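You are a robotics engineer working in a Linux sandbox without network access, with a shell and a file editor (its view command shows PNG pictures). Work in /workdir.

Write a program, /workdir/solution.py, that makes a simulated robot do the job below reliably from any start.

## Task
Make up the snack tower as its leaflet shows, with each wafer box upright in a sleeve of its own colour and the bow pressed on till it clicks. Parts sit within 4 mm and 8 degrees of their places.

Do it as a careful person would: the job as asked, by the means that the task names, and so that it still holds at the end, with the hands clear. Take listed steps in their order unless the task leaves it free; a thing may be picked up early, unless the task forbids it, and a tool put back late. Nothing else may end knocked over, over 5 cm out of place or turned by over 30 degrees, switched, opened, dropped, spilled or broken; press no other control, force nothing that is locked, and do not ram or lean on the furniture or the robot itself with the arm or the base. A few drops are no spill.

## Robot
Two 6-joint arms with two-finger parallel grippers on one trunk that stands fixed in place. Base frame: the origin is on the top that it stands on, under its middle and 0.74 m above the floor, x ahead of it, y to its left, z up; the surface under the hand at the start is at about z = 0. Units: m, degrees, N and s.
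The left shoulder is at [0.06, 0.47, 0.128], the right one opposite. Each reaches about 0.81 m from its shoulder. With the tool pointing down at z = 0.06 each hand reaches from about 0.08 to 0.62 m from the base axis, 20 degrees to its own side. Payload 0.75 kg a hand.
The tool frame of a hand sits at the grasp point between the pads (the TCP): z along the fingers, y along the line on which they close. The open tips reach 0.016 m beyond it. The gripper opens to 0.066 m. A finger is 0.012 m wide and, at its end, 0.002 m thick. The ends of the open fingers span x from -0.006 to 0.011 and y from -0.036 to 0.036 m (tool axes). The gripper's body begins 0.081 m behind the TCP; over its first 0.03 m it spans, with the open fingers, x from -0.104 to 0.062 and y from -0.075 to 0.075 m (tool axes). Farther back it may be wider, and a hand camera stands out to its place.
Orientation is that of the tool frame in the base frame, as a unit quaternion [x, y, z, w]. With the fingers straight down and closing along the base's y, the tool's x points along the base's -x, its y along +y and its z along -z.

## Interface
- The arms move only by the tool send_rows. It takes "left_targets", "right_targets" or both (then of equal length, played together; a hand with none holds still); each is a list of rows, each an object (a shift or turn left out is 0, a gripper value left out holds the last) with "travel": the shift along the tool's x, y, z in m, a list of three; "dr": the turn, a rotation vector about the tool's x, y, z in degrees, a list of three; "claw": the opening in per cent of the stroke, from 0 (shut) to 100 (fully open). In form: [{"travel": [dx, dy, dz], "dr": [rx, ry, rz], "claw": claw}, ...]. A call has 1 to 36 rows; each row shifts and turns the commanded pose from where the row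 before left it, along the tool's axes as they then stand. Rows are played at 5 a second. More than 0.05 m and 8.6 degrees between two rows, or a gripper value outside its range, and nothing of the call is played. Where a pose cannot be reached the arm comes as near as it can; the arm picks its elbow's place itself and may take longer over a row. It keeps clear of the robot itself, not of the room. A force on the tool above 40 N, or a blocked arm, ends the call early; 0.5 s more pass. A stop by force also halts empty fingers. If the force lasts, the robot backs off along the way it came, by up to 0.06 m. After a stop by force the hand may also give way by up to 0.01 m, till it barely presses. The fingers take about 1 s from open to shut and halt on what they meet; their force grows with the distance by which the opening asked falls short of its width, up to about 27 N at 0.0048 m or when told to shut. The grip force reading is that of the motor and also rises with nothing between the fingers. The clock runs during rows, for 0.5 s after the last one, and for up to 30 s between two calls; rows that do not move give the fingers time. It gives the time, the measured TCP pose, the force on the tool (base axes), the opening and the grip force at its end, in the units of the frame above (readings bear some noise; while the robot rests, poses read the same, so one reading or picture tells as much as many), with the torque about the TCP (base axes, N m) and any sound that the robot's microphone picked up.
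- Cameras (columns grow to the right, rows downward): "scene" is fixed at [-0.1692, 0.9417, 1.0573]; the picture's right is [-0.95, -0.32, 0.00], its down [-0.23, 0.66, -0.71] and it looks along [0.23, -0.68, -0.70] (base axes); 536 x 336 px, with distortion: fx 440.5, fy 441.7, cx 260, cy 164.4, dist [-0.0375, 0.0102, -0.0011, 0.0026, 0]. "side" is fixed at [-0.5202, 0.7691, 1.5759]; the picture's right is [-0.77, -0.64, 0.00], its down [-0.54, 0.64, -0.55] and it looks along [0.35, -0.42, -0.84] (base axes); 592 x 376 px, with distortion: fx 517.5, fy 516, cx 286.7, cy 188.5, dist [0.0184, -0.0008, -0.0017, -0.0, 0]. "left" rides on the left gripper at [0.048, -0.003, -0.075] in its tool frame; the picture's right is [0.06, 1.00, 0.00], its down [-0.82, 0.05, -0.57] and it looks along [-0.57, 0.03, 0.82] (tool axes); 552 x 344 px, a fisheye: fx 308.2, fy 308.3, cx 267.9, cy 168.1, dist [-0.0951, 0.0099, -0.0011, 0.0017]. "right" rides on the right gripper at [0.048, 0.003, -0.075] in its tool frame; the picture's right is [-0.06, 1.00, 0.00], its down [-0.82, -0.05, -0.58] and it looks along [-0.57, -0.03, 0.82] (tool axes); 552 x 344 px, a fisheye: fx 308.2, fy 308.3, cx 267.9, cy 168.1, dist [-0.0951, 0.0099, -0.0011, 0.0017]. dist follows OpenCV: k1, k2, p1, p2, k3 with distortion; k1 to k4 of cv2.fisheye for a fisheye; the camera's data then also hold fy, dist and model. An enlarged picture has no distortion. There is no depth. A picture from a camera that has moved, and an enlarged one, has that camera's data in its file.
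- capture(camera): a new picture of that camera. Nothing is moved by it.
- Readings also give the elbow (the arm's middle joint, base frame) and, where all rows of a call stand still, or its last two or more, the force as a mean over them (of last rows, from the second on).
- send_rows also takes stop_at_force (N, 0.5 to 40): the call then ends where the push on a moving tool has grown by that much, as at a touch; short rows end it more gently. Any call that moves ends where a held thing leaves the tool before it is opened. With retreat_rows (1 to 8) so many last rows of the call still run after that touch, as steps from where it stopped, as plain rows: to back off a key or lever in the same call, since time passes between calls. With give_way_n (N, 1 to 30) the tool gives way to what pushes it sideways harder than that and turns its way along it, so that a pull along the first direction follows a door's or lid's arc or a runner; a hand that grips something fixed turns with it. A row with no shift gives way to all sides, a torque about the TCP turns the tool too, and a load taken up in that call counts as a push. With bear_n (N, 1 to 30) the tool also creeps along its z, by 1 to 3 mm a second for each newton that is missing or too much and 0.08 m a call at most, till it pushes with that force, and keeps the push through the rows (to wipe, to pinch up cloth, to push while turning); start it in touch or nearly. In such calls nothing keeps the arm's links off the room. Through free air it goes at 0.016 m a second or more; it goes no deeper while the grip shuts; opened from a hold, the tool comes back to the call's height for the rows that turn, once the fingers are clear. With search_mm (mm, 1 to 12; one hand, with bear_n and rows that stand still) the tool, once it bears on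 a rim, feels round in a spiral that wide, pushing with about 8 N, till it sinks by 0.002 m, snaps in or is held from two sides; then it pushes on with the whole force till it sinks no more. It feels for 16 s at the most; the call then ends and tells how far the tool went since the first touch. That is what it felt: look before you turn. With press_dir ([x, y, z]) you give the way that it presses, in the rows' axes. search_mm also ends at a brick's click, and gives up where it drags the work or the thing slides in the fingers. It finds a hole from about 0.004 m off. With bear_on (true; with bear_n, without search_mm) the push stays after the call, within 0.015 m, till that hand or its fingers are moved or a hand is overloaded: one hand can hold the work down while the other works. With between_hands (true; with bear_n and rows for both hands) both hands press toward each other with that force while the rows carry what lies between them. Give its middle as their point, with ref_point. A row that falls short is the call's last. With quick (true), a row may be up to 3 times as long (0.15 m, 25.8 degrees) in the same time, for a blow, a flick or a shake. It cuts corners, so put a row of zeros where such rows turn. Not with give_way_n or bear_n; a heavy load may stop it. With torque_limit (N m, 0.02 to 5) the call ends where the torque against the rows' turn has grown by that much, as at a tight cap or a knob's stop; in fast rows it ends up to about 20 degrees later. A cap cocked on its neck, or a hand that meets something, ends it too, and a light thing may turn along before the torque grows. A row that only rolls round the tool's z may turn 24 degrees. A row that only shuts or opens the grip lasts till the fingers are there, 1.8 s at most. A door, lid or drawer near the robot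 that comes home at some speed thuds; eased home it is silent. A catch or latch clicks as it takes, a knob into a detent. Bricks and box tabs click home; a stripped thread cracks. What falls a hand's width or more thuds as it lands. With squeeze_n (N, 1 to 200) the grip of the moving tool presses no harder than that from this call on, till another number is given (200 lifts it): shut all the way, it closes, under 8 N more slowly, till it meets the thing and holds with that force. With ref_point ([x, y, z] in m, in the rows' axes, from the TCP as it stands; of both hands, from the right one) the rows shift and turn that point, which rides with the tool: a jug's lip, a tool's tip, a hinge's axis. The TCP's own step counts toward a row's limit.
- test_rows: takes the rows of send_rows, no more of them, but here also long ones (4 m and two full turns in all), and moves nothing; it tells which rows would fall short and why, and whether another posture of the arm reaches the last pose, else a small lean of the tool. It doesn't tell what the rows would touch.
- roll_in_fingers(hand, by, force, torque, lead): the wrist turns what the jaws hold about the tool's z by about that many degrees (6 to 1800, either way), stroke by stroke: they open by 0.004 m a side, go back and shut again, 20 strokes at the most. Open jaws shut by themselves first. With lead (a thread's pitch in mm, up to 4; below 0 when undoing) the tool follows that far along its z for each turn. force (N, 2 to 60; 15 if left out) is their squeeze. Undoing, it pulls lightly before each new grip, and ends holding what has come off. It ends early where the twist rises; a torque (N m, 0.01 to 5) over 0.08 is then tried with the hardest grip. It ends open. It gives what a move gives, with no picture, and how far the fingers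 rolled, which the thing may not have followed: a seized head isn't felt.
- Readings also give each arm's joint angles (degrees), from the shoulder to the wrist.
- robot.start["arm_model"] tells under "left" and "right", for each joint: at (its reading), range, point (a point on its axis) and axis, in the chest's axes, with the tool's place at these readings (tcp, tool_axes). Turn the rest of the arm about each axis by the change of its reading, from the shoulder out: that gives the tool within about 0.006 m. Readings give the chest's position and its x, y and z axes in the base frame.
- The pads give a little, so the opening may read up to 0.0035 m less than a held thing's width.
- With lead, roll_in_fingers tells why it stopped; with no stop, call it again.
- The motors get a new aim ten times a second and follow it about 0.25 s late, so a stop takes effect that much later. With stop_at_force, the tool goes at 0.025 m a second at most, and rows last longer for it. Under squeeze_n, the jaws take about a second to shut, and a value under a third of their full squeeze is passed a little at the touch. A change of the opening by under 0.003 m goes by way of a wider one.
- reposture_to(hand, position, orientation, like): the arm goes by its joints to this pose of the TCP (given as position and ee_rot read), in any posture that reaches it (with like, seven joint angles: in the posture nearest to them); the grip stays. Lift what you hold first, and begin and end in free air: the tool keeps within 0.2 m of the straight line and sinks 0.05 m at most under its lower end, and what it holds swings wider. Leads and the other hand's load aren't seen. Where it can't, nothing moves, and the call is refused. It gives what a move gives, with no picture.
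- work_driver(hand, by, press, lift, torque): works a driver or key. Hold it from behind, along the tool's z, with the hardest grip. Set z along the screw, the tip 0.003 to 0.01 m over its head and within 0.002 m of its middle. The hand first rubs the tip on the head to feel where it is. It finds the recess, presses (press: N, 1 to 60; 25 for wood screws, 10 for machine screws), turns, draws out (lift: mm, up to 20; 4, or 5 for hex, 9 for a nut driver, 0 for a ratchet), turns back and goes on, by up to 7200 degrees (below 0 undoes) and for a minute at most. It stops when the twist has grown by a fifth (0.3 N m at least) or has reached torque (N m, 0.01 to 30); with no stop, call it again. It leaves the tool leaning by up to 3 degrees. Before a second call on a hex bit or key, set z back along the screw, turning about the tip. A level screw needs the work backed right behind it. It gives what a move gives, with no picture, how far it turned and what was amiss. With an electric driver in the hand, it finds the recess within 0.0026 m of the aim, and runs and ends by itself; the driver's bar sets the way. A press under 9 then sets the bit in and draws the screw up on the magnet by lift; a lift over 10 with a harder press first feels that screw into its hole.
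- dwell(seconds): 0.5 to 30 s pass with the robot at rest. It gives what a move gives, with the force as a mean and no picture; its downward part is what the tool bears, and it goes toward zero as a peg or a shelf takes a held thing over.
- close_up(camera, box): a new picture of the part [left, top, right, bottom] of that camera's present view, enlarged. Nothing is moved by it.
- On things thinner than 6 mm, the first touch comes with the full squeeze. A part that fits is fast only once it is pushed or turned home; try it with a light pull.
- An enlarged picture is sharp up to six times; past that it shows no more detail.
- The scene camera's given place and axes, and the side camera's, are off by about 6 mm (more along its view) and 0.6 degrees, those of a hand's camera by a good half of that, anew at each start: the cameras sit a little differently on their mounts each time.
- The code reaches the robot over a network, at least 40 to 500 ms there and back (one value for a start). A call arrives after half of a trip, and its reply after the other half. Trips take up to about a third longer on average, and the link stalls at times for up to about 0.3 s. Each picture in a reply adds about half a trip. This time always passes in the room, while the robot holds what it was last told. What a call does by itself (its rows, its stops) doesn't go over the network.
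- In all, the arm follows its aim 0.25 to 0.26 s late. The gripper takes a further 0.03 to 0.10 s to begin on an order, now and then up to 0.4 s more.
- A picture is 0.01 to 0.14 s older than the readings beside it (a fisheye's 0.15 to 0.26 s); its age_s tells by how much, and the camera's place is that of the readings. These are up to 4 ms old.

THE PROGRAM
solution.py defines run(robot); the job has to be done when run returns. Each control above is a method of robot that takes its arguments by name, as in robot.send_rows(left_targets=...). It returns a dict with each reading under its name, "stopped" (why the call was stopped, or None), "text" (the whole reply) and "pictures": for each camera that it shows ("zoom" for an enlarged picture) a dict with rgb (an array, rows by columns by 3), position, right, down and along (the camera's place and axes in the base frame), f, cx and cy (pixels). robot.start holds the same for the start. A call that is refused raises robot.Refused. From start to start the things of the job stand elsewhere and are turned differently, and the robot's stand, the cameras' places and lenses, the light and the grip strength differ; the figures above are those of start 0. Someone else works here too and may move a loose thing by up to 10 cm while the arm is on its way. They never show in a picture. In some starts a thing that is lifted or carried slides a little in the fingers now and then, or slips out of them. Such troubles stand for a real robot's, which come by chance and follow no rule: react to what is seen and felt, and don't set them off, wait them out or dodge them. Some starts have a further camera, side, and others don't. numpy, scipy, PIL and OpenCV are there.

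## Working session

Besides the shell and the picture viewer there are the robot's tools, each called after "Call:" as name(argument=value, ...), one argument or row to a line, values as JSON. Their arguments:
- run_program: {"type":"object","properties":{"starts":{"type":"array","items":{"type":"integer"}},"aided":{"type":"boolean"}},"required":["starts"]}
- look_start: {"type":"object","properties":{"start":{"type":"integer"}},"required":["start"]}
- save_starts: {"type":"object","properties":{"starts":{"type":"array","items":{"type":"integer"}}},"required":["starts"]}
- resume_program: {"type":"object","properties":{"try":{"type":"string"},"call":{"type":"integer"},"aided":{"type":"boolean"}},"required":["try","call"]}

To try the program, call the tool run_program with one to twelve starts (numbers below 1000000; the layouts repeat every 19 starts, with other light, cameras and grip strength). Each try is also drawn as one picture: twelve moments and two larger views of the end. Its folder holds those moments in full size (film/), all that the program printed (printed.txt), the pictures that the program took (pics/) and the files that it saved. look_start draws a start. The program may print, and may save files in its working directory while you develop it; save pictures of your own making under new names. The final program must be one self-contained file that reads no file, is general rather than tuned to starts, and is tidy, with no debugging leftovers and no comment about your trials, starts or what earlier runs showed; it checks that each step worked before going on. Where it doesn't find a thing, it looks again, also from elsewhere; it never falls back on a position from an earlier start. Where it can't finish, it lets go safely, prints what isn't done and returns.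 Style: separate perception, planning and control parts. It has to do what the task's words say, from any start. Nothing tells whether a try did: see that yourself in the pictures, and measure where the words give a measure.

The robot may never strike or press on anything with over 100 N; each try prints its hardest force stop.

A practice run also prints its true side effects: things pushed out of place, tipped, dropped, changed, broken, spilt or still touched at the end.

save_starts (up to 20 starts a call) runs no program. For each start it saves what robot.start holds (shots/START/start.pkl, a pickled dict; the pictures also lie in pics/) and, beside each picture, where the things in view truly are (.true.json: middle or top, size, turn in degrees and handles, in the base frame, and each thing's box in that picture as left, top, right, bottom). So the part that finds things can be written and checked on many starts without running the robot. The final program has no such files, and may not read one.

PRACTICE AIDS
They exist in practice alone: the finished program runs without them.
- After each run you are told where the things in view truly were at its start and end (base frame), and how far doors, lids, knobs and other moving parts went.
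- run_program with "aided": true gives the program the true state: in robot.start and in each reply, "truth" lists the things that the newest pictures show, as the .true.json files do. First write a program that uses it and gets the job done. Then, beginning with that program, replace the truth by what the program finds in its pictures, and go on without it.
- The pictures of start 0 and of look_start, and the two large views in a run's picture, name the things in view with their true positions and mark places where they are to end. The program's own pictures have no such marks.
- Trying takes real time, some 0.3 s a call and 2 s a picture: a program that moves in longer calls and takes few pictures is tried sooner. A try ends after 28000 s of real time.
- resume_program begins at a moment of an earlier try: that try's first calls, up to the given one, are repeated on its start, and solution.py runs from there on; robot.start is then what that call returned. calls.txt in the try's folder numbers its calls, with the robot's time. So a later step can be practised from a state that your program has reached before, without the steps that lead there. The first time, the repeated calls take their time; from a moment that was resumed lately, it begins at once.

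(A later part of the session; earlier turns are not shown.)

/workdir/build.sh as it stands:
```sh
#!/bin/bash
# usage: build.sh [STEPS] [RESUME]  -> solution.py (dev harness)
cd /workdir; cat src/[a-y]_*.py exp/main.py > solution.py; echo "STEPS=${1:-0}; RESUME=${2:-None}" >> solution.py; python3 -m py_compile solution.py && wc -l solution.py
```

```bash
cd /workdir; cat src/j_job.py
```

```text
# ======================================================================
# Control: the steps of the job
# ======================================================================

# Poses from which the left camera first looks over its half of the table: x, y, z, yaw and tilt.
# The right camera mirrors them.
FIRST_LOOKS = [(0.22, 0.17, 0.28, -75, 5), (0.14, 0.14, 0.3, 150, 15), (0.38, 0.14, 0.3, 60, 15),
               (0.08, 0.2, 0.3, 30, 15), (0.08, 0.26, 0.3, 0, 30), (0.14, 0.38, 0.3, -90, 0),
               (0.44, 0.38, 0.3, -90, 15), (0.44, 0.38, 0.3, 150, 30)]
# Views of the tower base for calibration: elevation, azimuth off the shoulder's direction, and roll.
CALIBRATION = [(70, 0, 80), (62, -55, 0), (55, 0, 0), (62, 55, 0), (70, 0, -80), (76, 0, -150)]
SQUEEZE = {GREEN_BOX: 12, ORANGE_BOX: 12, TUBE: 18, TIER: 20, BOW: 22}
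# The successive tries at a seat: a sideways shift in mm, and whether the other camera looks on from the side.
TRIES = [(0, 0, False)] * 3 + [(0, 0, True), (1.2, 0, False), (-1.2, 0, False), (0, 1.2, False), (0, -1.2, False),
                               (0, 0, True), (0, 0, False)]
# How many troubles in a row end the job, and how much costlier a grip counts after one.
PATIENCE, DISTRUST = 5, 0.6
# Shut fingers that open less than this hold nothing.
EMPTY = 0.004
# A part that slides this far in the fingers as it is lifted is gripped anew.
LOOSE = 0.009
JUST_GRIPPED = np.r_[0.003, 0.0007, 0.003, np.radians([0.7, 1.5, 0.7])]
CARRIED = np.r_[0.002, 0.0002, 0.004, np.radians([0.2, 1, 0.2])]
KNOCKED = np.r_[0.002, 0.0002, 0.004, np.radians([0.2, 6, 0.2])]
# These parts hide their hosts from the camera of the hand that holds them.
HIDING = TIER, BOW


class Load:
    """A part in the fingers: its shape in the tool's axes as planned, and how it has shifted from there."""

    def __init__(self, move, tool):
        self.kind, self.origin, self.planned = move.thing.shape, move.start, move.grip
        self.shape = self.kind.moved(inverse(move.grip.tool))
        step = step_between(np.eye(4), inverse(tool) @ move.start @ move.grip.tool)
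        self.slip, self.set_downs = nudged(np.eye(4), step * [1, 0, 1, 0, 1, 0]), 0

    @property
    def swung(self):
        return norm(rot_log(self.slip[:3, :3])) > 8 * DEG

    @property
    def grip(self):
        return replace(self.planned, tool=self.planned.tool @ inverse(self.slip))

    @property
    def points(self):
        return apply(self.slip, np.concatenate([self.shape.corners, self.shape.points]))

    @property
    def foot(self):
        return apply(inverse(self.grip.tool), UP * self.kind.bottom)

    def tool_for(self, seat):
        return seat.pose @ self.grip.tool

    def thing(self, tool):
        return Thing(self.kind, tool @ inverse(self.grip.tool))


def holds(arm, grip):
    return -0.006 < arm.opening - grip.width < 0.004


class Job:
    def __init__(self, robot):
        self.world = World()
        sounds = set()
        self.arms = {side: Arm(robot, side, sounds) for side in SIDES}
        self.parked, self.look_due, self.checked = set(), True, False
        self.unsure, self.leads = self.world.unsure, np.empty((0, 3))

    # ---- Moving about

    def other(self, arm):
        return next(other for other in self.arms.values() if other is not arm)

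    def room(self, arm):
        other = self.other(arm)
        carried = other.load.thing(other.tool).solids if other.load else []
        return Room(solids_of(self.world.things) + self.unsure + other.solids + carried)

    def gets_to(self, arm, goal):
        """Takes the arm to a tool pose if there is a free way; a hand that is down among things first rises."""
        room, load = self.room(arm), arm.load.points if arm.load else None
        self.parked.discard(arm.side)
        if room.clearance(arm.side, arm.joints, arm.opening, load) < -0.002 and arm.tool[2, 3] < 0.24:
            arm.rise(0.04)
        paths = itertools.islice(routes(arm.side, arm.joints, goal, room, arm.opening, load), 4)
        path = next(filter(arm.can_follow, paths), None)
        if path:
            arm.follow(path)
        return bool(path)

    def go(self, arm, goal):
        """Like gets_to, but it searches again, as the search goes partly by chance."""
        if not any(self.gets_to(arm, goal) for _ in range(3)):
            raise Trouble(f"the {arm.side} arm finds no free way")

    def park(self, arm):
        if arm.side not in self.parked:
            self.go(arm, resting_place(arm.side))
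            self.parked.add(arm.side)

    def clear_hands(self):
        """Sets down what is still held, and brings both hands open to their resting places."""
        idle, busy = sorted(self.arms.values(), key=lambda arm: arm.load is not None)
        with suppress(Trouble):
            self.park(idle)
        for arm in busy, idle:
            if arm.load and arm.shut() > EMPTY:
                self.set_aside(arm)
            arm.load = None
            self.park(arm)
            arm.synchronise()
            arm.set_fingers(STROKE)

    def shots_from(self, arm, poses):
        """A shot from each of the poses that the arm can get to."""
        shots = []
        for T in poses:
            q = joints_for(arm.side, T)
            if within_limits(q) and self.room(arm).clearance(arm.side, q, arm.opening) > 0.015 and self.gets_to(arm, T):
                shots.append(arm.shoot())
        return shots

    def views_of(self, arm, groups, distances, elevations, least=1):
        """Moves the arm's camera round some groups of points, and yields a view from each of up to four places."""
        arm.set_fingers(STROKE)
        eyes = []
        while len(eyes) < 4:
            poses = viewpoints(arm.eye, arm.joints, groups, self.room(arm), distances, elevations, eyes)
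            if not any(self.gets_to(arm, T) for T in itertools.islice(poses, 0, 30, 3)):
                break
            eyes.append(apply(arm.tool, arm.eye.mount[:3, 3]))
            yield arm.look()
        if len(eyes) < least:
            raise Trouble(f"the {arm.side} camera finds no place to look from")

    # ---- Looking over the table

    def look_over_table(self):
        """Finds the tower and the loose parts; where some are missing, it looks once more from other places."""
        self.clear_hands()
        self.unsure = self.world.unsure
        try:
            views = self.survey() if self.world.board else self.first_survey()
            self.world.take_stock(views)
            self.leads = self.world.leads(views)
            if any(map(self.world.missing, GRIPS)):
                views = views[::2] + self.survey()
                self.world.take_stock(views)
                self.leads = self.world.leads(views)
        finally:
            self.unsure = [] if self.world.board else self.world.unsure

    def first_survey(self):
        """Calibrates both arms on the tower base, and gives views of the whole table."""
        near, wide = {}, {}
        for side, arm in self.arms.items():
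            mirror, wander = SIDES[side], RANDOM.normal(size=5) * [0.01, 0.01, 0, 4, 2]
            first, *rest = [pose([x, y * mirror, z], pointing_down(yaw * mirror * DEG, tilt * DEG))
                            for x, y, z, yaw, tilt in FIRST_LOOKS + wander]
            self.go(arm, first)
            near[side] = [arm.shoot()]
            arm.eye.gains = white_balance([near[side][0].picture])
            target = search_base(arm.eye.view(near[side][0]))[:3, 3] + UP * 0.03
            facing = heading(target - shoulder(side))
            near[side] += self.shots_from(arm, [
                sighting_pose(arm.eye.mount, target, 0.29, elevation, facing + azimuth * mirror, roll * mirror)
                for elevation, azimuth, roll in np.radians(CALIBRATION)])
            wide[side] = self.shots_from(arm, rest)
            self.park(arm)
        base = calibrate({side: arm.eye for side, arm in self.arms.items()}, near)
        views = [arm.eye.view(shot) for side, arm in self.arms.items() for shot in near[side][::2] + wide[side]]
        self.world.base.pose = peg_turn(base, nearest_views(views, base[:3, 3] + UP * POST_TOP))
        return views

    def survey(self):
        """Views that cover the table anew, above all the tower and the places where parts are or may be."""
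        table = grid(np.arange(-0.1, 0.61, 0.04), np.arange(-0.52, 0.53, 0.04), [0.02])
        marked = np.array([*self.leads, *(thing.middle for thing in self.world.tower + self.world.loose)])
        points, need = np.concatenate([table, marked]), np.r_[np.ones(len(table)), np.full(len(marked), 12.0)]
        need[len(table):len(table) + len(self.leads)] = 60
        views = []
        for side, arm in self.arms.items():
            own = need * np.where(points[:, 1] * SIDES[side] > -0.1, 1, 0.1)
            views.append(arm.look())
            for _ in range(8):
                T, shown = outlook(arm.eye, arm.joints, points, own, self.room(arm))
                views += map(arm.eye.view, self.shots_from(arm, [] if T is None else [T]))
                own, need = own * (1 - 0.6 * shown), need * (1 - 0.4 * shown)
            self.park(arm)
        return views

    def inspect(self, thing):
        """Looks at a lying part from close by, for its exact pose and for which end is up."""
        arm = min(self.arms.values(), key=lambda arm: norm(thing.middle - shoulder(arm.side)))
        self.park(self.other(arm))
        points = apply(thing.pose, thing.shape.points)
        top, views, seen = points[points[:, 2] > thing.middle[2]] + UP * 0.012, [], None
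        for view in self.views_of(arm, [top], (0.17, 0.21, 0.25), (50, 65), least=2):
            views.append(view)
            seen = confirm(thing, views, self.world.things) if len(views) > 1 else None
            if seen:
                thing.pose, clear = self.world.grounded(seen).pose, undazzled(seen, views)
                balance = 1.0 if thing.shape is BOW else print_balance(seen, clear or views)
                if abs(balance) > 0.25 and len(clear) > 1:
                    break
        if seen is None:
            raise Trouble(f"the {thing.shape.name} does not show where it was")
        thing.pose, thing.inspected = thing.pose @ pose(R=rot_x(np.pi * (balance < 0))), True

    # ---- Taking and putting down

    def reach_for(self, arm, move):
        """Checks from above that the thing is still there and brings the fingers to it; False asks for a new plan."""
        thing, grip, goal = move.thing, move.grip, move.start @ move.grip.tool
        self.park(self.other(arm))
        if arm.opening > grip.opening:
            arm.set_fingers(grip.opening)
        if not self.gets_to(arm, raised(arm.side, goal, goal[2, 3] + 0.05)):
            move.bar()
            return False
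        arm.synchronise()
        if arm.opening < grip.opening - 0.002:
            arm.set_fingers(grip.opening)
        seen = confirm(replace(thing, pose=move.start), [arm.look()], [t for t in self.world.things if t is not thing])
        if seen is None:
            raise Trouble(f"the {thing.shape.name} does not show where it was")
        change = step_between(move.start, seen.pose)
        thing.pose, move.start = self.world.grounded(seen).pose, seen.pose
        if norm(change[:3]) > 0.01 or norm(change[3:]) > 15 * DEG:
            return False
        goal = seen.pose @ grip.tool
        if not arm.can_follow(straight(arm.side, arm.tool, shifted(goal, UP * 0.003))):
            move.bar()
            return False
        arm.settle(shifted(goal, UP * 0.028), PAD, 0.002)
        if arm.lower(goal, 0.01) > 0.006:
            arm.rise(0.04)
            move.bar()
            raise Hindrance(f"the fingers were held up above the {thing.shape.name}")
        arm.settle(goal, PAD, 0.0015, tries=2)
        return True

    def push(self, arm, move):
        shift = (move.goal - move.start)[:3, 3] * [1, 1, 0]
        arm.follow(straight(arm.side, arm.tool, shifted(arm.tool, shift + 0.01 * unit(shift)), 0.005), free=False)
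        arm.rise(0.045)
        move.thing.pose, move.thing.inspected, move.thing.barred = move.goal, False, frozenset()

    def take(self, arm, move):
        thing, grip = move.thing, move.grip
        arm.shut(squeeze_n=SQUEEZE[thing.shape])
        if not holds(arm, grip):
            self.let_go(arm, grip)
            raise Trouble(f"the fingers did not close on the {thing.shape.name}")
        self.world.loose.remove(thing)
        arm.load = Load(move, arm.tool)
        gripped = arm.load.slip
        arm.rise(0.03)
        self.gauge(arm, arm.look(), JUST_GRIPPED)
        if norm((arm.load.slip - gripped)[:3, 3]) > LOOSE:
            self.let_down(arm, thing.pose)
            raise Hindrance(f"the {thing.shape.name} slid in the fingers")

    def let_go(self, arm, grip):
        arm.load = None
        arm.set_fingers(max(grip.release, arm.opening + 0.008))
        arm.rise(0.045)

    def gauge(self, arm, view, spread=CARRIED):
        """Measures with the arm's own camera how the part sits in its fingers."""
        load, inward = arm.load, inverse(view.tool)
        if not holds(arm, load.grip):
            raise Trouble(f"the {load.kind.name} has slipped")
        around_it = [solid.moved(inward) for solid in solids_of(self.world.things)]
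        fit = find_held(load.shape, load.slip, [view.moved(inward)], around_it, spread)
        if fit.quality > 0.3:
            load.slip = fit.pose
        elif fit.samples > 12 and open_match(load.thing(view.tool), [view], self.world.things) < 0:
            raise Trouble(f"the {load.kind.name} does not show in the fingers")

    def setting_pose(self, arm, place):
        """The tool pose that sets the held part at a place; it makes up for a slip as far as there is room."""
        planned, room = place @ arm.load.planned.tool, self.room(arm)
        poses = (nudged(planned, share * step_between(planned, place @ arm.load.grip.tool)) for share in (1, 0.7, 0.4))
        return next((T for T in poses if room.admits(arm.side, T, arm.opening)), planned)

    def put_down(self, arm, place, careful=True):
        """Sets the held part on the ground at a pose."""
        load, ground = arm.load, apply(place, arm.load.kind.corners)[:, 2].min()

        def hovering(height):
            tool = self.setting_pose(arm, place)
            return shifted(tool, UP * (height + max(0, ground - apply(tool, load.points)[:, 2].min())))

        self.go(arm, hovering(0.025))
        if careful:
            self.gauge(arm, arm.look())
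        arm.settle(hovering(0.012), tolerance=0.002)
        self.let_down(arm, place)

    def let_down(self, arm, place):
        """Lowers the held part till it stands on the ground, and lets go."""
        load = arm.load
        arm.lower(self.setting_pose(arm, place), 0.004, beyond=0.007)
        arm.relax()
        self.let_go(arm, load.grip)
        self.world.loose.append(Thing(load.kind, place, inspected=True))

    def set_aside(self, arm):
        """Puts a part that could not be fitted back where it was; each further try is at another free spot."""
        load, world = arm.load, self.world
        places = places_to_set_down(arm.side, load.thing(arm.tool), load.grip, load.origin, world.things, world.ground)
        load.set_downs += 1
        self.put_down(arm, [load.origin, *itertools.islice(places, load.set_downs)][-1], careful=False)

    # ---- Fitting a part to the tower

    def sight(self, arm, seat, from_side=False, spread=CARRIED):
        """Measures the held part and its host: with the arm's own camera where that shows both."""
        view, held = arm.look(), arm.load.thing(arm.tool)
        seen = seat.shape not in HIDING and self.world.follow_host(seat.host, view, held.solids)
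        self.gauge(arm, view, spread)
        if from_side or arm.load.swung or not seen:
            self.sight_from_side(arm, seat)

    def approach(self, arm, seat, spread):
        """Brings the held part just over its seat; on the way it is measured from where the pictures tell most."""
        load, world = arm.load, self.world
        if seat.shape not in HIDING:
            poses = gauging_poses(arm.eye, load.tool_for(seat), world.tower_top + 0.015 + load.foot[2],
                                  load.shape, load.slip, seat.host, solids_of(world.things))
            if any(self.gets_to(arm, T) for T in poses):
                self.sight(arm, seat, spread=spread)
        self.go(arm, shifted(load.tool_for(seat), UP * seat.entry))

    def sight_from_side(self, arm, seat):
        """Measures the held part against its host with the other arm's camera, from two sides."""
        load, host, views, inward = arm.load, seat.host, [], inverse(arm.tool)
        held = load.thing(arm.tool)
        points = apply(held.pose, held.shape.corners)
        groups = [points[points[:, 2] < points[:, 2].min() + 0.026], apply(host.pose, host.shape.points[::2])]
        for view in self.views_of(self.other(arm), groups, (0.17, 0.21, 0.25, 0.29), (18, 28, 38)):
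            seen = self.world.sight_host(host, view, held.solids + arm.solids)
            if seen is not None:
                views.append(view.moved(inward @ host.pose @ inverse(seen)))
            if len(views) == 2:
                break
        around_it = [solid.moved(inward) for solid in solids_of(self.world.tower)]
        fit = find_held(load.shape, load.slip, views, around_it, doubt(0.003, 2))
        if fit.quality < 0.3:
            raise Trouble(f"the {host.shape.name} and the {load.kind.name} do not show from the side")
        if load.kind is BOW:
            fit = max(find_stem(load.planned.tool, fit.pose, load.slip, views, around_it), replace(fit, quality=0.35),
                      key=lambda fit: fit.quality)
        foot, turn = apply(fit.pose @ inverse(load.slip), load.foot), step_between(load.slip, fit.pose)
        load.slip = nudged(load.slip, turn * ([0, 0, 0, 1, 1, 1] if load.kind in HIDING else [0, 0, 0, 0, 1, 0]))
        miss = arm.tool[:3, :3] @ (foot - load.foot)
        slid = UP * (miss[2] - np.clip(miss[2], -0.003, 0.003))
        load.slip = shifted(load.slip, slid @ arm.tool[:3, :3])
        self.world.shift_tower(host, shifted(host.pose, slid - miss))

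    def insert(self, arm, seat):
        """Lowers the held part into its seat; a part that is held up is lifted, measured again and tried anew."""
        load = arm.load
        self.approach(arm, seat, CARRIED)
        for x, y, from_side in TRIES:
            self.sight(arm, seat, from_side)
            goal, before = shifted(load.tool_for(seat), [x / 1000, y / 1000, 0]), arm.tool
            if load.swung and not self.room(arm).admits(arm.side, goal, arm.opening):
                raise Trouble(f"the {seat.shape.name} has swung too far in the fingers")
            arm.settle(shifted(goal, UP * seat.entry), load.foot, 0.0025)
            if norm((apply(before, load.foot) - apply(goal, load.foot))[:2]) > 0.007:
                continue
            if self.goes_home(arm, seat, goal):
                return
            arm.rise(load.tool_for(seat)[2, 3] + seat.entry - arm.tool[2, 3])
            self.approach(arm, seat, KNOCKED)
        raise Trouble(f"the {seat.shape.name} does not go into its place")

    def goes_home(self, arm, seat, goal):
        """Lowers the held part, and tells whether it got home.

        The bow is pressed ever harder till it clicks, and the tier is pushed so that the peg's tip guides it.
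        """
        opening, near = arm.opening, max(0.006, seat.depth - 0.014)
        left = arm.lower(goal, 0.003, beyond=0.002, tip=arm.load.foot, rim=seat.depth)
        firm = abs(arm.opening - opening) < SLIDING
        if seat.shape is BOW:
            if firm and not arm.clicked and left < 0.0075:
                arm.lower(goal, 0.003, beyond=0.008, force=PRESS)
                arm.relax()
            return arm.clicked
        if seat.shape is TIER and firm and near <= left < seat.depth + 0.002:
            left = arm.lower(goal, 0.003, force=PUSH)
            arm.relax()
        if left < near:
            self.gauge(arm, arm.look())
        return left < near and arm.tool[2, 3] - arm.load.tool_for(seat)[2, 3] < near

    def check_seated(self, arm, seat):
        view, world = arm.look(), self.world
        if seat.shape is not TIER:
            world.follow_host(seat.host, view, seat.shape.at(seat.pose))
        fit = fit_edges(shape_edges(seat.shape, solids_of(world.tower)), seat.pose, [view], doubt(0.003, 3))
        if fit.quality < 0.3 or not world.accept(seat, fit.pose):
            raise Trouble(f"the {seat.shape.name} does not sit in its place")

    def fit(self, arm, move, seat):
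        seat.local = inverse(seat.host.pose) @ move.goal
        self.insert(arm, seat)
        seat.filled = seat.shape is BOW
        self.let_go(arm, move.grip)
        self.park(self.other(arm))
        if not seat.filled:
            self.check_seated(arm, seat)

    def carry_out(self, move, seat):
        arm = self.arms[move.side]
        if not self.reach_for(arm, move):
            return
        if not move.grip.width:
            self.push(arm, move)
            return
        self.take(arm, move)
        if seat:
            self.fit(arm, move, seat)
        else:
            self.put_down(arm, move.goal)

    # ---- Deciding what to do next

    def next_move(self, seats):
        """The next move toward filling these seats, and the seat if that move ends in one."""
        world = self.world
        parts = [thing for thing in world.loose if any(seat.shape is thing.shape for seat in seats)]
        places = {shape: [seat.pose for seat in seats if seat.shape is shape] for shape in GRIPS}
        rises = seats[0].rises
        for least in (0.0, -0.003):
            move = cheapest(plan_fitting(part, places[part.shape], rises, world.things, least) for part in parts)
            if move:
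                return move, min(seats, key=lambda seat: norm((seat.pose - move.goal)[:3, 3]))
            for part in parts:
                if part.lying and not part.inspected:
                    self.inspect(part)
            move = cheapest(plan_readying(part, places[part.shape], rises, world.things, world.ground, least)
                            for part in parts)
            if move:
                return move, None
        for part in parts:
            part.barred = frozenset()
        raise Trouble(f"no way is found to bring a {seats[0].shape.name} to its place")

    def check_tower(self):
        """Looks at the finished tower from both sides."""
        points, views = np.concatenate([apply(thing.pose, thing.shape.corners[::4]) for thing in self.world.tower]), []
        for arm in self.arms.values():
            views += itertools.islice(self.views_of(arm, [points], (0.3, 0.35), (35, 50)), 2)
            self.park(arm)
        self.world.review_tower(views)

    def step(self):
        """Does the next thing: a look over the table if that is due, else a move, else the last check."""
        if self.look_due:
            self.look_over_table()
            self.look_due = False
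        elif self.world.open_seats:
            move, seat = self.next_move(self.world.open_seats)
            try:
                self.carry_out(move, seat)
            except Trouble:
                move.grip.cost += DISTRUST
                raise
        else:
            self.clear_hands()
            self.checked = True
            self.check_tower()
            if self.world.open_seats:
                raise Trouble(f"a {self.world.open_seats[0].shape.name} has left its place")

    def work(self):
        """Works through the leaflet's steps, and looks over the table anew when one goes wrong."""
        troubles, hindrances, steps, most = 0, 0, 0, 0
        while troubles < PATIENCE and steps < 12 * PATIENCE and (self.world.open_seats or not self.checked):
            try:
                self.step()
            except SETBACKS as trouble:
                print(f"Trying again: {trouble}.")
                hindrances = hindrances + 1 if isinstance(trouble, Hindrance) else 0
                self.look_due = hindrances % 3 == 0
                troubles += self.look_due
            steps += 1
            if len(self.world.placed) > most:
                troubles, hindrances, steps, most = 0, 0, 0, len(self.world.placed)

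    def leave(self):
        """Ends with empty hands; one that finds no way lets its part down where it is, and rises."""
        with suppress(*SETBACKS):
            self.clear_hands()
            return
        for arm in self.arms.values():
            with suppress(*SETBACKS):
                if arm.load:
                    arm.lower(shifted(arm.tool, -UP * apply(arm.tool, arm.load.points)[:, 2].min()), 0.004)
                    self.let_go(arm, arm.load.grip)
                arm.rise(max(0.0, 0.3 - arm.tool[2, 3]))


def run(robot):
    job = Job(robot)
    job.work()
    job.leave()
    left_over = [seat.shape.name for seat in job.world.seats if not seat.filled]
    print("Not in place: " + ", ".join(left_over) + "." if left_over else "The tower is made up.")
```

```bash
cd /workdir; cat src/d_vision.py src/e_calibration.py
```

```text
# ======================================================================
# Perception: pictures, colours and fitting shapes to them
# ======================================================================

# Hue (degrees), saturation and greatest brightness of each colour, once the table top is balanced to grey.
COLOUR_RANGES = [
    (GREEN, (64, 150), (0.16, 2), 2),
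    (GREEN, (49, 70), (0.30, 2), 0.36),
    (ORANGE, (10, 33.5), (0.58, 2), 2),
    (ORANGE, (10, 24), (0.25, 2), 2),
    (PURPLE, (250, 334), (0.14, 2), 2),
    (RED, (352, 368), (0.52, 2), 2),
    (PINK, (334, 357), (0.24, 0.58), 2),
    (GOLD, (30, 66), (0.57, 2), 2),
    (GOLD, (43, 66), (0.20, 2), 2),
    (WOOD, (26, 41), (0.27, 0.55), 2),
    (GREY, (-180, 540), (-1, 0.12), 2),
]
# How much an edge counts where the colour beside it is off; the glossy tubes mirror what is around them.
OFF_COLOUR = np.where(np.arange(ANY + 1) == PURPLE, 0.6, 0.25)
RIBBON_GRAIN = 0.0013
# Views keep their maps as whole numbers, with so many levels to the unit.
LEVELS = 127


def band(value, low, high, softness):
    return np.clip(np.minimum(value - low, high - value) / softness + 0.5, 0, 1)


def colour_shares(rgb):
    """For each pixel, how well it matches each colour (0 to 1)."""
    hue, saturation, value = cv2.split(cv2.cvtColor(rgb, cv2.COLOR_RGB2HSV))
    shares = np.zeros((*hue.shape, ANY + 1), np.float32)
    lit = band(value * saturation, 0.035, 2, 0.03)
    for colour, (low, high), saturations, brightest in COLOUR_RANGES:
        middle = (low + high) / 2
        match = band(wrapped(hue - middle, 360) + middle, low, high, 4) * band(saturation, *saturations, 0.1)
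        match *= band(value, 0.25, 2, 0.1) if colour == GREY else lit * band(value, -1, brightest, 0.08)
        shares[..., colour] = np.maximum(shares[..., colour], match)
    shares[..., BLACK] = band(value, -1, 0.33, 0.15) * band(value * saturation, -1, 0.07, 0.04)
    return shares


def white_balance(pictures):
    """Channel gains that turn the colourless parts of the pictures grey."""
    pixels = np.concatenate([p["rgb"][::4, ::4].reshape(-1, 3) for p in pictures]).astype(np.float32)
    pixels = pixels[(pixels.max(1) > 90) & (pixels.max(1) < 235)]
    gains = np.ones(3, np.float32)
    for limit in (0.3, 0.2, 0.15):
        balanced = pixels * gains
        grey = pixels[np.ptp(balanced, axis=1) < limit * balanced.max(1)]
        gains = 1 / np.median(grey / grey.mean(1, keepdims=True), axis=0)
    return gains


def small_holes(mask):
    """The holes in a mask that are smaller than the blob around them, as print on a coloured face is."""
    filled = ndimage.binary_fill_holes(mask)
    labels, count = ndimage.label(filled)
    solid = ndimage.mean(mask, labels, np.arange(count + 1)) > 0.5
    return filled & solid[labels]


def camera_pose(picture):
    u, _, vt = np.linalg.svd(np.array([picture["right"], picture["down"], picture["along"]]).T)
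    return pose(picture["position"], u @ vt)


class View:
    """A hand camera's picture with its pose; what the fingers cover counts as not seen."""

    def __init__(self, picture, gains, tool, mount, opening):
        self.picture, self.f = picture, picture["f"]
        self.tool, self.pose = tool, tool @ mount
        raw = picture["rgb"]
        rgb = cv2.GaussianBlur(np.clip(raw * gains / 255, 0, 1).astype(np.float32), (0, 0), 0.6)
        self.lab = np.int16(cv2.cvtColor(rgb, cv2.COLOR_RGB2Lab) * LEVELS)
        self.shares = np.int8(colour_shares(rgb) * LEVELS + 0.5)
        self.glare = ndimage.binary_opening(raw.min(2) > 205, iterations=2)
        covered = np.uint8(ndimage.binary_opening(raw.max(2) < 4, iterations=3))
        for outline in finger_outlines(opening) if opening is not None else []:
            cv2.fillPoly(covered, [np.int32(self.project(apply(tool, densified(outline, 8))).round())], 1)
        self.seen = cv2.dilate(covered, np.ones((7, 7), np.uint8)) == 0
        self.seen[[0, 1, -2, -1]] = self.seen[:, [0, 1, -2, -1]] = False

    @cached_property
    def evidence(self):
        """For each pixel and colour: 1 where it shows, -1 where the ground shows, near 0 where that is hidden."""
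        shares = np.float32(self.shares) / LEVELS
        for colour in (GREEN, ORANGE, PURPLE, RED):
            closed = cv2.morphologyEx(shares[..., colour], cv2.MORPH_CLOSE, np.ones((5, 5), np.uint8))
            shares[..., colour] = np.maximum(closed, small_holes(closed > 0.5))
        screen = np.maximum(shares[..., [GREEN, ORANGE, PURPLE, RED, PINK, BLACK]].max(2) * 0.6, self.glare * 0.8)
        evidence = shares - (1 - shares) * (1 - screen[..., None])
        return np.int8(np.round(cv2.GaussianBlur(evidence, (0, 0), 1.2) * LEVELS) * self.seen[..., None])

    def evidence_for(self, colours, pixels):
        return self.evidence[(*self.index(pixels), colours)] / np.float32(LEVELS)

    def moved(self, T):
        other = copy.copy(self)
        other.tool, other.pose = T @ self.tool, T @ self.pose
        return other

    def explain(self, solids):
        """Takes the colours of known solids out of the evidence."""
        for solid in solids:
            mask = np.zeros(self.seen.shape, np.uint8)
            cv2.fillConvexPoly(mask, cv2.convexHull(np.int32(self.project(solid.corners).clip(-999, 999).round())), 1)
            self.evidence[cv2.dilate(mask, np.ones((5, 5), np.uint8)) > 0, solid.colour] = 0

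    def shows(self, points):
        return self.seen[self.index(self.project(points))]

    @property
    def eye(self):
        return self.pose[:3, 3]

    def project(self, points):
        return self.pixels(apply(inverse(self.pose), points))

    def pixels(self, local):
        """Pixel coordinates of points given in the camera's own axes."""
        p = self.picture
        x, y, z = local[..., 0], local[..., 1], local[..., 2]
        if p.get("model") == "fisheye":
            radius = np.sqrt(x * x + y * y) + 1e-9
            angle = np.arctan2(radius, z)
            square, (k1, k2, k3, k4) = np.minimum(angle * angle, 2), p["dist"]
            scale = angle * (1 + square * (k1 + square * (k2 + square * (k3 + square * k4)))) / radius
        else:
            scale = 1 / np.maximum(z, 1e-3)
        return np.stack([p["f"] * scale * x + p["cx"], p.get("fy", p["f"]) * scale * y + p["cy"]], -1)

    def index(self, pixels):
        """Rows and columns of the nearest pixels; points outside land on the unseen border."""
        height, width = self.seen.shape
        return (np.clip(pixels[..., 1] + 0.5, 0, height - 1).astype(np.intp),
                np.clip(pixels[..., 0] + 0.5, 0, width - 1).astype(np.intp))


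@dataclass
class Fit:
    pose: np.ndarray
    quality: float
    samples: int
    information: np.ndarray


def shape_edges(shape, others=()):
    """A source of edges for fit_edges: those of a shape that show past itself and other solids."""
    def edges(view, T):
        solids = shape.at(T)
        points, directions = joined([solid.edges(view.eye) for solid in solids])
        distance, rays = np.linalg.norm(points - view.eye, axis=1), unit(points - view.eye)
        aside = unit(np.cross(rays, directions)) * 1.5 / view.f
        depth, colours = cast(solids + list(others), view.eye, np.concatenate([rays, rays - aside, rays + aside]))
        shows = depth[:len(rays)] > distance - 0.0006
        return points[shows], directions[shows], colours.reshape(3, -1)[1:].T[shows]
    return edges


def finger_edges(opening):
    """A source of edges for fit_edges: the straight sides and the tips of both fingers."""
    def edges(_, T):
        pieces = []
        for outline, colours in zip(finger_outlines(opening), ([ANY, BLACK], [BLACK, ANY])):
            points, directions = joined([segment(a, b) for a, b in zip(outline[:3], outline[1:4])])
            pieces.append((apply(T, points), directions @ T[:3, :3].T, np.tile(colours, (len(points), 1))))
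        return joined(pieces)
    return edges


def trace_edges(view, points, directions, colours, origin, span, ribbon_grain=RIBBON_GRAIN):
    """Searches across each model edge for picture edges with the right colours on both sides.

    Gives their offsets, their strengths, and how a pose step about origin shifts the model edge. Offsets count in
    pixels, but in coarser steps along the ragged outline of the red ribbon.
    """
    ragged = (colours == RED).any(1, keepdims=True)
    grain = np.maximum(np.linalg.norm(points - view.eye, axis=1, keepdims=True) / view.f, ribbon_grain * ragged)
    across = unit(np.cross(points - view.eye, directions))
    at = view.project(points)
    step = view.project(points + across * grain) - at
    ticks = np.arange(-span - 2, span + 2.1, 0.5)
    path = (at[:, None] + ticks[:, None] * step[:, None]).astype(np.float32)
    rows, columns = view.index(path)
    profile = cv2.remap(view.lab, path[..., 0], path[..., 1], cv2.INTER_LINEAR) / np.float32(LEVELS)
    slope = np.linalg.norm(profile[:, 2:] - profile[:, :-2], axis=2)
    before, peak, after = slope[:, 2:-4], slope[:, 3:-3], slope[:, 4:-2]
    offsets = ticks[4:-4] + 0.25 * np.clip((before - after) / np.minimum(before - 2 * peak + after, -1e-6), -1, 1)
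    strength = (peak >= before) * (peak > after) * peak ** 2 / (peak ** 2 + 2.5 ** 2)
    for side, window in enumerate((np.s_[:, :-8], np.s_[:, 8:])):
        own, other = colours[:, side, None], colours[:, 1 - side, None]
        pixel = rows[window], columns[window]
        foreign = 1 - 0.85 / LEVELS * view.shares[(*pixel, other)]
        native = OFF_COLOUR[own] + (1 - OFF_COLOUR[own]) / LEVELS * view.shares[(*pixel, own)]
        strength *= view.seen[pixel] * np.where((own == ANY) | (own == GOLD), foreign, native)
    shows = view.seen[view.index(at)] & (colours != RED).any(1)
    jacobian = np.c_[across, np.cross(points - origin, across)] / grain
    return offsets[shows], strength[shows], jacobian[shows], (colours[:, 0] != colours[:, 1])[shows]


def fit_edges(edges, T, views, spread, spans=(8, 4, 2), prior=None, ribbon_grain=RIBBON_GRAIN):
    """Refines a pose till the model's edges lie on the pictures' edges.

    spread is the doubt about the prior pose (T if none is given): three shifts and three turns.
    """
    prior, stiffness = T if prior is None else prior, np.diag(1 / np.square(spread))
    for span in spans:
        sources = [(view, *edges(view, T)) for view in views]
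        traces = [trace_edges(*source, T[:3, 3], span, ribbon_grain) for source in sources if len(source[1])]
        if not sum(len(trace[0]) for trace in traces):
            return Fit(T, 0.0, 0, stiffness)
        offsets, strength, jacobian, telling = joined(traces)
        step, away = np.zeros(6), step_between(prior, T)
        for width in np.geomspace(span / 2, max(0.6, span / 6), 7):
            misses = offsets - (jacobian @ step)[:, None]
            votes = strength * np.exp(-0.5 * (misses / width) ** 2)
            total = votes.sum(1) + 0.08
            information = jacobian.T @ (jacobian * (votes.sum(1) / total)[:, None]) / max(1.0, width) ** 2
            pull = jacobian.T @ ((votes * misses).sum(1) / total) / max(1.0, width) ** 2
            step += np.linalg.solve(information + stiffness, pull - stiffness @ (away + step))
        T = nudged(T, step)
    support = (strength * np.exp(-0.5 * (offsets - (jacobian @ step)[:, None]) ** 2)).max(1)
    return Fit(T, float(support[telling].sum() / (telling.sum() + 1)), int(telling.sum()), information + stiffness)


def doubt(shift, turn, height=None, tilt=None):
    """A spread for fit_edges from metres and degrees; height and tilt may be known better than the rest."""
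    tilt = turn if tilt is None else tilt
    return np.array([shift, shift, shift if height is None else height, tilt * DEG, tilt * DEG, turn * DEG])


def coverage(shape, poses, views):
    """For each pose: the evidence for the shape's colours over its outline, and the area that tells anything."""
    gain, area = np.zeros(len(poses)), np.zeros(len(poses))
    points, normals = np.float32(shape.points), np.float32(shape.normals)
    for view in views:
        M = np.float32(inverse(view.pose) @ poses)
        local = points @ M[:, :3, :3].transpose(0, 2, 1) + M[:, None, :3, 3]
        eye = -np.einsum("nij,ni->nj", M[:, :3, :3], M[:, :3, 3])
        facing = np.maximum(eye @ normals.T - (points * normals).sum(1), 0) / np.linalg.norm(eye, axis=1)[:, None]
        evidence = facing * view.evidence_for(shape.colours, view.pixels(local))
        gain, area = gain + evidence.sum(1), area + np.abs(evidence).sum(1)
    return gain, area


def nudged_many(T, steps):
    poses = np.tile(T, (len(steps), 1, 1))
    poses[:, :3, 3] += steps[:, :3]
    poses[:, :3, :3] = Rotation.from_rotvec(steps[:, 3:]).as_matrix() @ T[:3, :3]
    return poses


def climb(shape, T, views, spread, rounds=6, count=60):
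    """Improves a pose by random search on its coverage; gives the pose and that coverage."""
    for scale in np.geomspace(1, 0.2, rounds):
        steps = RANDOM.normal(size=(count, 6)) * spread * scale
        steps[0] = 0
        order = np.argsort(-coverage(shape, nudged_many(T, steps), views)[0])
        poses = nudged_many(T, np.array([steps[order[0]], steps[order[:count // 10]].mean(0)]))
        gains = coverage(shape, poses, views)[0]
        T = poses[gains.argmax()]
    return T, gains.max()


def level_poses(xs, ys, z, yaws):
    steps = grid(xs, ys, [z], [0], [0], yaws)
    return nudged_many(np.eye(4), steps)


def ranked(shape, poses, views):
    """The poses in the order of their coverage, the best first."""
    gains = np.concatenate([coverage(shape, part, views)[0] for part in np.array_split(poses, len(poses) // 400 + 1)])
    return poses[np.argsort(-gains)]


def best_of(shape, poses, views):
    return ranked(shape, poses, views)[0]


# ======================================================================
# Perception: where the hands and their cameras truly are
# ======================================================================

OFFSET_DOUBT = np.radians([1.5, 1.0, 1.0, 3.5, 2.0, 2.5])
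SHIFT_DOUBT = 0.005
VIEW_DOUBT = doubt(0.0012, 0.45)


class Trouble(Exception):
    """A step did not work; the message says what was seen or felt."""


class Hindrance(Trouble):
    """A trouble that has left all things where they were."""


# A fit or a plan with nothing to go by ends in a ValueError.
SETBACKS = Trouble, ValueError


@dataclass
class Shot:
    """A picture with the joint angles that were read and the opening of the fingers."""

    picture: dict
    joints: np.ndarray
    opening: float


class HandEye:
    """Turns an arm's readings and pictures into true poses and views."""

    def __init__(self, side, mount):
        self.side, self.mount = side, mount
        self.offsets, self.gains, self.open_view = np.zeros(6), np.ones(3), None

    def view(self, shot):
        tool = tool_pose(self.side, shot.joints + self.offsets)
        return View(shot.picture, self.gains, tool, self.mount, shot.opening)

    def learn_mount(self, shots):
        """Finds the camera's place on the hand from where the open fingers show."""
        self.gains = white_balance([shot.picture for shot in shots])
        views = [View(shot.picture, self.gains, np.eye(4), self.mount, None) for shot in shots[::2]]
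        fit = fit_edges(finger_edges(shots[0].opening), np.eye(4), views, doubt(0.004, 0.25), (40, 28, 18, 10, 5, 2))
        if fit.quality < 0.35:
            raise Trouble(f"the {self.side} camera does not show its fingers")
        self.mount = inverse(fit.pose) @ self.mount
        self.open_view = self.view(shots[0])

    def view_from(self, tool):
        """A stand-in for the view with the open hand at this pose; it tells what would be in the picture."""
        return self.open_view.moved(tool @ inverse(self.open_view.tool))


def search_base(view):
    """The tower base's rough pose from one view, with nothing known about it."""
    post = Shape("post", [POST])
    T = best_of(post, level_poses(np.arange(0.08, 0.5, 0.01), np.arange(-0.2, 0.2, 0.01), BOARD_TOP, [0]), [view])
    near = np.array([-0.008, 0, 0.008])
    return best_of(BASE, level_poses(T[0, 3] + near, T[1, 3] + near, BOARD_TOP, np.arange(0, 120, 8) * DEG), [view])


def sight_base(view, guess, shift):
    """Fits the tower base in a view whose own pose may be off by some degrees."""
    rough, _ = climb(BASE, guess, [view], doubt(shift, 3, 0.002, 1), rounds=8)
    return fit_edges(shape_edges(BASE), rough, [view], doubt(0.02, 4), (10, 7, 5, 3, 2))


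def solve_offsets(hands, sightings, base):
    """Sets the joint offsets with which all sightings show the base at one place; gives that place."""
    def unpack(x):
        return dict(zip(hands, x[4:].reshape(-1, 6))), pose(x[:3], rot_z(x[3]))

    def errors(x):
        offsets, T = unpack(x)
        parts = [weight @ step_between(T, tool_pose(side, joints + offsets[side]) @ in_tool)
                 for side, joints, in_tool, weight in sightings]
        for side, offset in offsets.items():
            usual = joints_for(side, pose([0.28, 0.2 * SIDES[side], 0.1], pointing_down()))
            shift = (tool_pose(side, usual + offset) - tool_pose(side, usual))[:3, 3]
            parts += [offset / OFFSET_DOUBT, shift / SHIFT_DOUBT]
        return np.concatenate([*parts, [(x[2] - BOARD_TOP) / 0.0005]])

    first = np.concatenate([base[:3, 3], [heading(base[:, 0])], *(hand.offsets for hand in hands.values())])
    offsets, base = unpack(least_squares(errors, first, loss="soft_l1", f_scale=2, x_scale=0.01).x)
    for side, hand in hands.items():
        hand.offsets = offsets[side]
    return base


def calibrate(hands, shots):
    """Learns both arms' errors from their shots of the tower base; gives the base's pose."""
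    sightings, base = [], None
    for side, hand in hands.items():
        hand.learn_mount(shots[side])
        waiting = list(shots[side])
        for shot in shots[side] * 2:
            if not any(shot is other for other in waiting):
                continue
            view, own = hand.view(shot), sum(entry[0] == side for entry in sightings)
            if own:
                fit = sight_base(view, base, 0.015 / own)
            else:
                guess = search_base(view)
                if base is not None:
                    turn = heading(base[:, 0]) + wrapped(heading(guess[:, 0]) - heading(base[:, 0]), 120 * DEG)
                    guess = pose(guess[:3, 3], rot_z(turn))
                fit = sight_base(view, guess, 0.004)
            if fit.quality > 0.42 and fit.samples > 300:
                covariance = 4 * np.linalg.inv(fit.information) + np.diag(VIEW_DOUBT ** 2)
                weight = np.linalg.inv(np.linalg.cholesky(covariance))
                sightings.append((side, shot.joints, inverse(view.tool) @ fit.pose, weight))
                base = solve_offsets(hands, sightings, fit.pose if base is None else base)
                waiting = [other for other in waiting if other is not shot]
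        if len(shots[side]) - len(waiting) < 2:
            raise Trouble(f"the {side} camera does not find the tower base")
    return base
```

```bash
cd /workdir; cat src/f_finding.py; ./build.sh 0; free -g; df -h /workdir | tail -1; nproc
```

```text
# ======================================================================
# Perception: finding the things on the table
# ======================================================================

TABLE = np.arange(-0.14, 0.68, 0.008), np.arange(-0.56, 0.56, 0.008), (0.012, 0.04)


@dataclass(eq=False)
class Thing:
    shape: Shape
    pose: np.ndarray
    inspected: bool = False
    barred: frozenset = frozenset()  # the pairs of an arm and a grip that did not get to it

    @property
    def solids(self):
        return self.shape.at(self.pose)

    @property
    def lying(self):
        return self.pose[2, 2] < 0.8

    @property
    def middle(self):
        return apply(self.pose, [0, 0, (self.shape.bottom + self.shape.top) / 2])


def solids_of(things):
    return [solid for thing in things for solid in thing.solids]


def distance_from(solids, points):
    return np.min([solid.distance(points) for solid in solids] or [np.ones(len(points))], axis=0)


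def match(shape, T, views):
    """How well the shape's colours show at a pose, from -1 to 1; 0 where nothing of it is seen."""
    gain, area = coverage(shape, T[None], views)
    return gain[0] / (area[0] + 1e-4)


def open_match(thing, views, others):
    """Like match, but only for faces that no other thing hides; one seen at a slant may mirror and counts less."""
    points, normals = apply(thing.pose, thing.shape.points), thing.shape.normals @ thing.pose[:3, :3].T
    solids, gain, area = thing.solids + solids_of(other for other in others if other is not thing), 0.0, 1e-4
    for view in views:
        rays = unit(points - view.eye)
        shows = cast(solids, view.eye, rays)[0] > np.linalg.norm(points - view.eye, axis=1) - 0.002
        evidence = view.evidence_for(thing.shape.colours, view.project(points))
        weighted = shows * np.maximum(-(rays * normals).sum(1), 0) * -(rays * unit(normals)).sum(1) * evidence
        gain, area = gain + weighted.sum(), area + np.abs(weighted).sum()
    return gain / area


def votes(colour, points, views):
    """For each point, how far the views agree that it has this colour."""
    total, count = np.zeros(len(points)), 0.7
    for view in views:
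        evidence = view.evidence_for(colour, view.project(points))
        total, count = total + evidence, count + np.abs(evidence)
    return total / count


def seeds(colour, views, space=TABLE):
    """Places in a grid where something of this colour may be, the likeliest first."""
    points = grid(*space)
    score = votes(colour, points, views).reshape([len(axis) for axis in space])
    score = ndimage.gaussian_filter(np.maximum(score + 0.1, 0), (1.3, 1.3, 0))
    peaks = (score == ndimage.maximum_filter(score, (4, 4, 3))) & (score > 0.04)
    return points[peaks.ravel()][np.argsort(-score[peaks])][:30]


def resting_poses(shape, seed, views):
    """For each way in which the shape can rest, its best pose near a seed."""
    shifts = np.arange(-2, 3) * 0.009
    for R in shape.rests:
        period = shape.period if R[2, 2] > 0.99 else 2 * np.pi if shape is BOW else np.pi
        steps = grid(shifts, shifts, [0], [0], [0], np.arange(0, period + 1e-6, 16 * DEG))
        centred = seed[:2] - R[:2, 2] * (shape.bottom + shape.top) / 2
        T = best_of(shape, nudged_many(shape.resting(R, centred, BOARD_TOP / 2), steps), views)
        yield climb(shape, T, views, doubt(0.005, 8, 0.003, 0 if R[2, 2] > 0.99 else 5))[0]


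def tumbled_poses(shape, seed, views):
    """The best poses near a seed for a part that may lie in any way but upside down."""
    steps = np.c_[RANDOM.normal(size=(4000, 3)) * 0.01, Rotation.from_quat(RANDOM.normal(size=(4000, 4))).as_rotvec()]
    poses = nudged_many(pose(seed), steps) @ pose(-UP * (shape.bottom + shape.top) / 2)
    for T in ranked(shape, poses[poses[:, 2, 2] > -0.2], views)[:5]:
        yield climb(shape, T, views, doubt(0.006, 12), 8)[0]


def refit(thing, views, others, height=0.002):
    """Fits a thing that is roughly known; one that stands upright is kept so, and near its height."""
    near = [other for other in others
            if norm(other.middle - thing.middle) < 0.2 and other.shape not in (BOARD, LEAFLET)]
    upright = thing.pose[2, 2] > 0.998
    spread = doubt(0.005, 8, height, 0.4) if upright else doubt(0.005, 8, 0.002, 5)
    return fit_edges(shape_edges(thing.shape, solids_of(near)), thing.pose, views, spread, (6, 4, 2),
                     levelled(thing.pose) if upright else None)


def nearest_views(views, point):
    return sorted((view for view in views if view.shows(point)), key=lambda view: norm(view.eye - point))[:8]


def undazzled(thing, views):
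    """The views in which no glare washes out the thing."""
    points = apply(thing.pose, thing.shape.points)
    return [view for view in views if view.glare[view.index(view.project(points))].mean() < 0.15]


def confirm(thing, views, others, height=0.002):
    """The thing as the views show it near its known pose, or None; under glare its outline has to do."""
    others, clear = [other for other in others if other is not thing], undazzled(thing, views)
    views = clear or views
    turn_shows = thing.shape.period > 0 or thing.lying
    starts = [thing.pose] + [climb(thing.shape, thing.pose, views, doubt(shift, turn * turn_shows, 0, 0), 7, 80)[0]
                             for shift, turn in ((0.003, 4), (0.008, 12))]
    fit = max((refit(replace(thing, pose=T), views, others, height) for T in starts), key=lambda fit: fit.quality)
    seen = replace(thing, pose=fit.pose)
    coloured = fit.quality + 0.4 * open_match(seen, views, others) > 0.5
    return seen if fit.quality > 0.3 and (coloured or not clear) else None


def find_parts(shape, count, views, known, space=TABLE, rough_poses=resting_poses):
    """Up to `count` more things of this shape; what they cover is taken out of the views' evidence."""
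    found, tried = [], np.empty((0, 3))
    for _ in range(count + 6):
        fresh = [seed for seed in (seeds(shape.colour, views, space) if len(found) < count else [])
                 if distance_from(solids_of(known + found), seed) > 0.002
                 and np.all(np.linalg.norm(tried - seed, axis=1) > 0.02)]
        if not fresh:
            break
        showing = nearest_views(views, fresh[0])
        fits = [refit(Thing(shape, T), showing, known + found) for T in rough_poses(shape, fresh[0], showing)]
        fit = max(fits, key=lambda fit: fit.quality * coverage(shape, fit.pose[None], showing)[0][0])
        if len(showing) > 1 and fit.quality > 0.33 and match(shape, fit.pose, showing) > 0.3:
            found.append(Thing(shape, fit.pose))
            for view in views:
                view.explain(found[-1].solids)
        else:
            tried = np.vstack([tried, fresh[0]])
    return found


def print_balance(thing, views):
    """From 1, where the white print lies toward the upper end of the thing's pose, to -1 for the other end."""
    if thing.shape is TUBE:
        angle, z = grid(np.arange(36) * 10 * DEG, np.linspace(0.002, 0.011, 7)).T
        normals = np.c_[np.cos(angle), np.sin(angle), 0 * z]
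        points = 0.011 * normals + np.outer(z, UP)
    else:
        points = grid([-0.008, 0.008], np.linspace(-0.017, 0.017, 18), np.linspace(0.02, 0.038, 12))
        normals = points * [1 / 0.008, 0, 0]
    totals = np.zeros(2)
    for view in views:
        lightness = np.float32(view.lab[..., 0]) / LEVELS
        strokes = cv2.morphologyEx(lightness, cv2.MORPH_TOPHAT, np.ones((9, 9), np.uint8)) / (lightness + 20)
        ends = [apply(thing.pose, points * [1, 1, sign]) for sign in (1, -1)]
        facing = (unit(view.eye - ends[0]) * (normals @ thing.pose[:3, :3].T)).sum(1)
        weight = np.maximum(facing - 0.3, 0) * view.shows(ends[0]) * view.shows(ends[1])
        totals += [weight @ np.maximum(strokes[view.index(view.project(end))] - 0.03, 0) for end in ends]
    return (totals[0] - totals[1]) / (totals.sum() + 0.3)


def peg_turn(base, views):
    """The base looks the same every 120 degrees but for its square peg; gives the pose in which that fits too."""
    def quality(T):
        edges = shape_edges(PEG, BASE.at(T))
        return sum(fit_edges(edges, T, [view], doubt(0.002, 0.5), (4, 2)).quality for view in views)

    return max((base @ pose(R=rot_z(k * 120 * DEG)) for k in range(3)), key=quality)


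def level_ground(views, board, standing):
    """Spots on the board and the table near it: x, y, z and the radius of the level ground around each."""
    xs, ys = np.arange(-0.32, 0.33, 0.01), np.arange(-0.48, 0.49, 0.01)
    local = grid(xs, ys, [0])
    on_board = np.all(np.abs(local[:, :2]) < PLANK.half[:2], axis=1)
    local[on_board, 2] = BOARD_TOP
    points = apply(board.pose, local)
    bare = np.where(on_board, votes(WOOD, points, views), votes(GREY, points, views)) > 0
    bare |= distance_from(solids_of(standing), points + UP * 0.02) < 0.02
    bare &= (distance_from(HOLDERS, local + UP * 0.005) > 0.005) & (points[:, 0] > 0)
    radius = sum(ndimage.distance_transform_edt(np.pad((bare & side).reshape(len(xs), -1), 1))[1:-1, 1:-1]
                 for side in (on_board, ~on_board)).ravel() * 0.01 - 0.005
    return np.c_[points, radius][radius > 0.02]


def held_edges(shape, around_it):
    """A source of edges for fit_edges, without those that other solids hide or back with the same colour."""
    alike = [replace(solid, half=solid.half + 0.004, wall=0.0) for solid in around_it if solid.colour == shape.colour]
    hiding = [replace(solid, half=solid.half + 0.002 * (solid.colour == RED)) for solid in around_it
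              if shape.colour == PURPLE and solid.colour in (RED, PINK)]

    def edges(view, T):
        points, directions, colours = shape_edges(shape, hiding)(view, T)
        backed = np.isfinite([solid.hit(view.eye, unit(points - view.eye)) for solid in alike]).any(0)
        keep = ~(backed & (colours == shape.colour).any(1) & (colours == ANY).any(1))
        return points[keep], directions[keep], colours[keep]
    return edges


def find_held(shape, slip, views, around_it, spread):
    """How a held part has shifted in the fingers; all is given in the tool's axes.

    It is first looked for within the spread of its last slip, and then ever farther along and round the pads.
    """
    edges = held_edges(shape, around_it)
    best = fit_edges(edges, slip, views, spread, (10, 6, 3, 2))
    for size, enough in ((1, 0.7), (3, 0.45)):
        if best.quality < enough:
            wide = np.maximum(spread, size * np.array([0.004, 0, 0.004, 0, 6 * DEG, 0]))
            start = climb(shape, slip, views, wide, rounds=8 + size, count=100 * size)[0]
            fit = fit_edges(edges, start, views, wide, (10, 6, 3, 2), slip)
            best = fit if fit.quality > best.quality + 0.1 and fit.samples > 0.7 * best.samples else best
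    return best


def find_stem(grip, slip, prior, views, around_it):
    """Refines the shift of a held bow on its stem, whose outline is sharper than that of its loops."""
    stem, loops = Shape("stem", [STEM]).moved(inverse(grip)), LOOPS.moved(inverse(grip))

    def edges(view, T):
        return shape_edges(stem, [loops.moved(T), *around_it])(view, T)
    return fit_edges(edges, slip, views, doubt(0.004, 3), (12, 8, 4, 2), prior, ribbon_grain=0)


def find_board(views, base):
    x, y = base.pose[:2, 3]
    poses = level_poses(x + np.arange(-0.16, 0.16, 0.02), y + np.arange(-0.16, 0.16, 0.02), 0, np.radians([-10, 0, 10]))
    T, _ = climb(BOARD, best_of(BOARD, poses, views[::2]), views[::2], doubt(0.012, 4, 0, 0))
    return fit_edges(shape_edges(Shape("plank", [PLANK])), T, views, doubt(0.02, 4, 1e-4, 0.01), (12, 6, 3))


def find_leaflet(views):
    poses = level_poses(np.arange(0.3, 0.75, 0.015), np.arange(-0.3, 0.3, 0.015), 0, np.radians([-15, 0, 15]))
    T, _ = climb(LEAFLET, best_of(LEAFLET, poses, views), views, doubt(0.008, 5, 0, 0), rounds=10)
    face = Shape("card", [block(ANY, (0.3, 0.42), -0.002, 0, (0.15, 0)).moved(CARD), DRAWINGS[0]])
    return fit_edges(shape_edges(face), T, views, doubt(0.01, 3, 1e-4, 0.01), (6, 3))
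2523 solution.py
               total        used        free      shared  buff/cache   available
Mem:               3           0           3           0           0           3
Swap:              0           0           0
/dev/vda        252G  3.5G   78G   5% /
2
```

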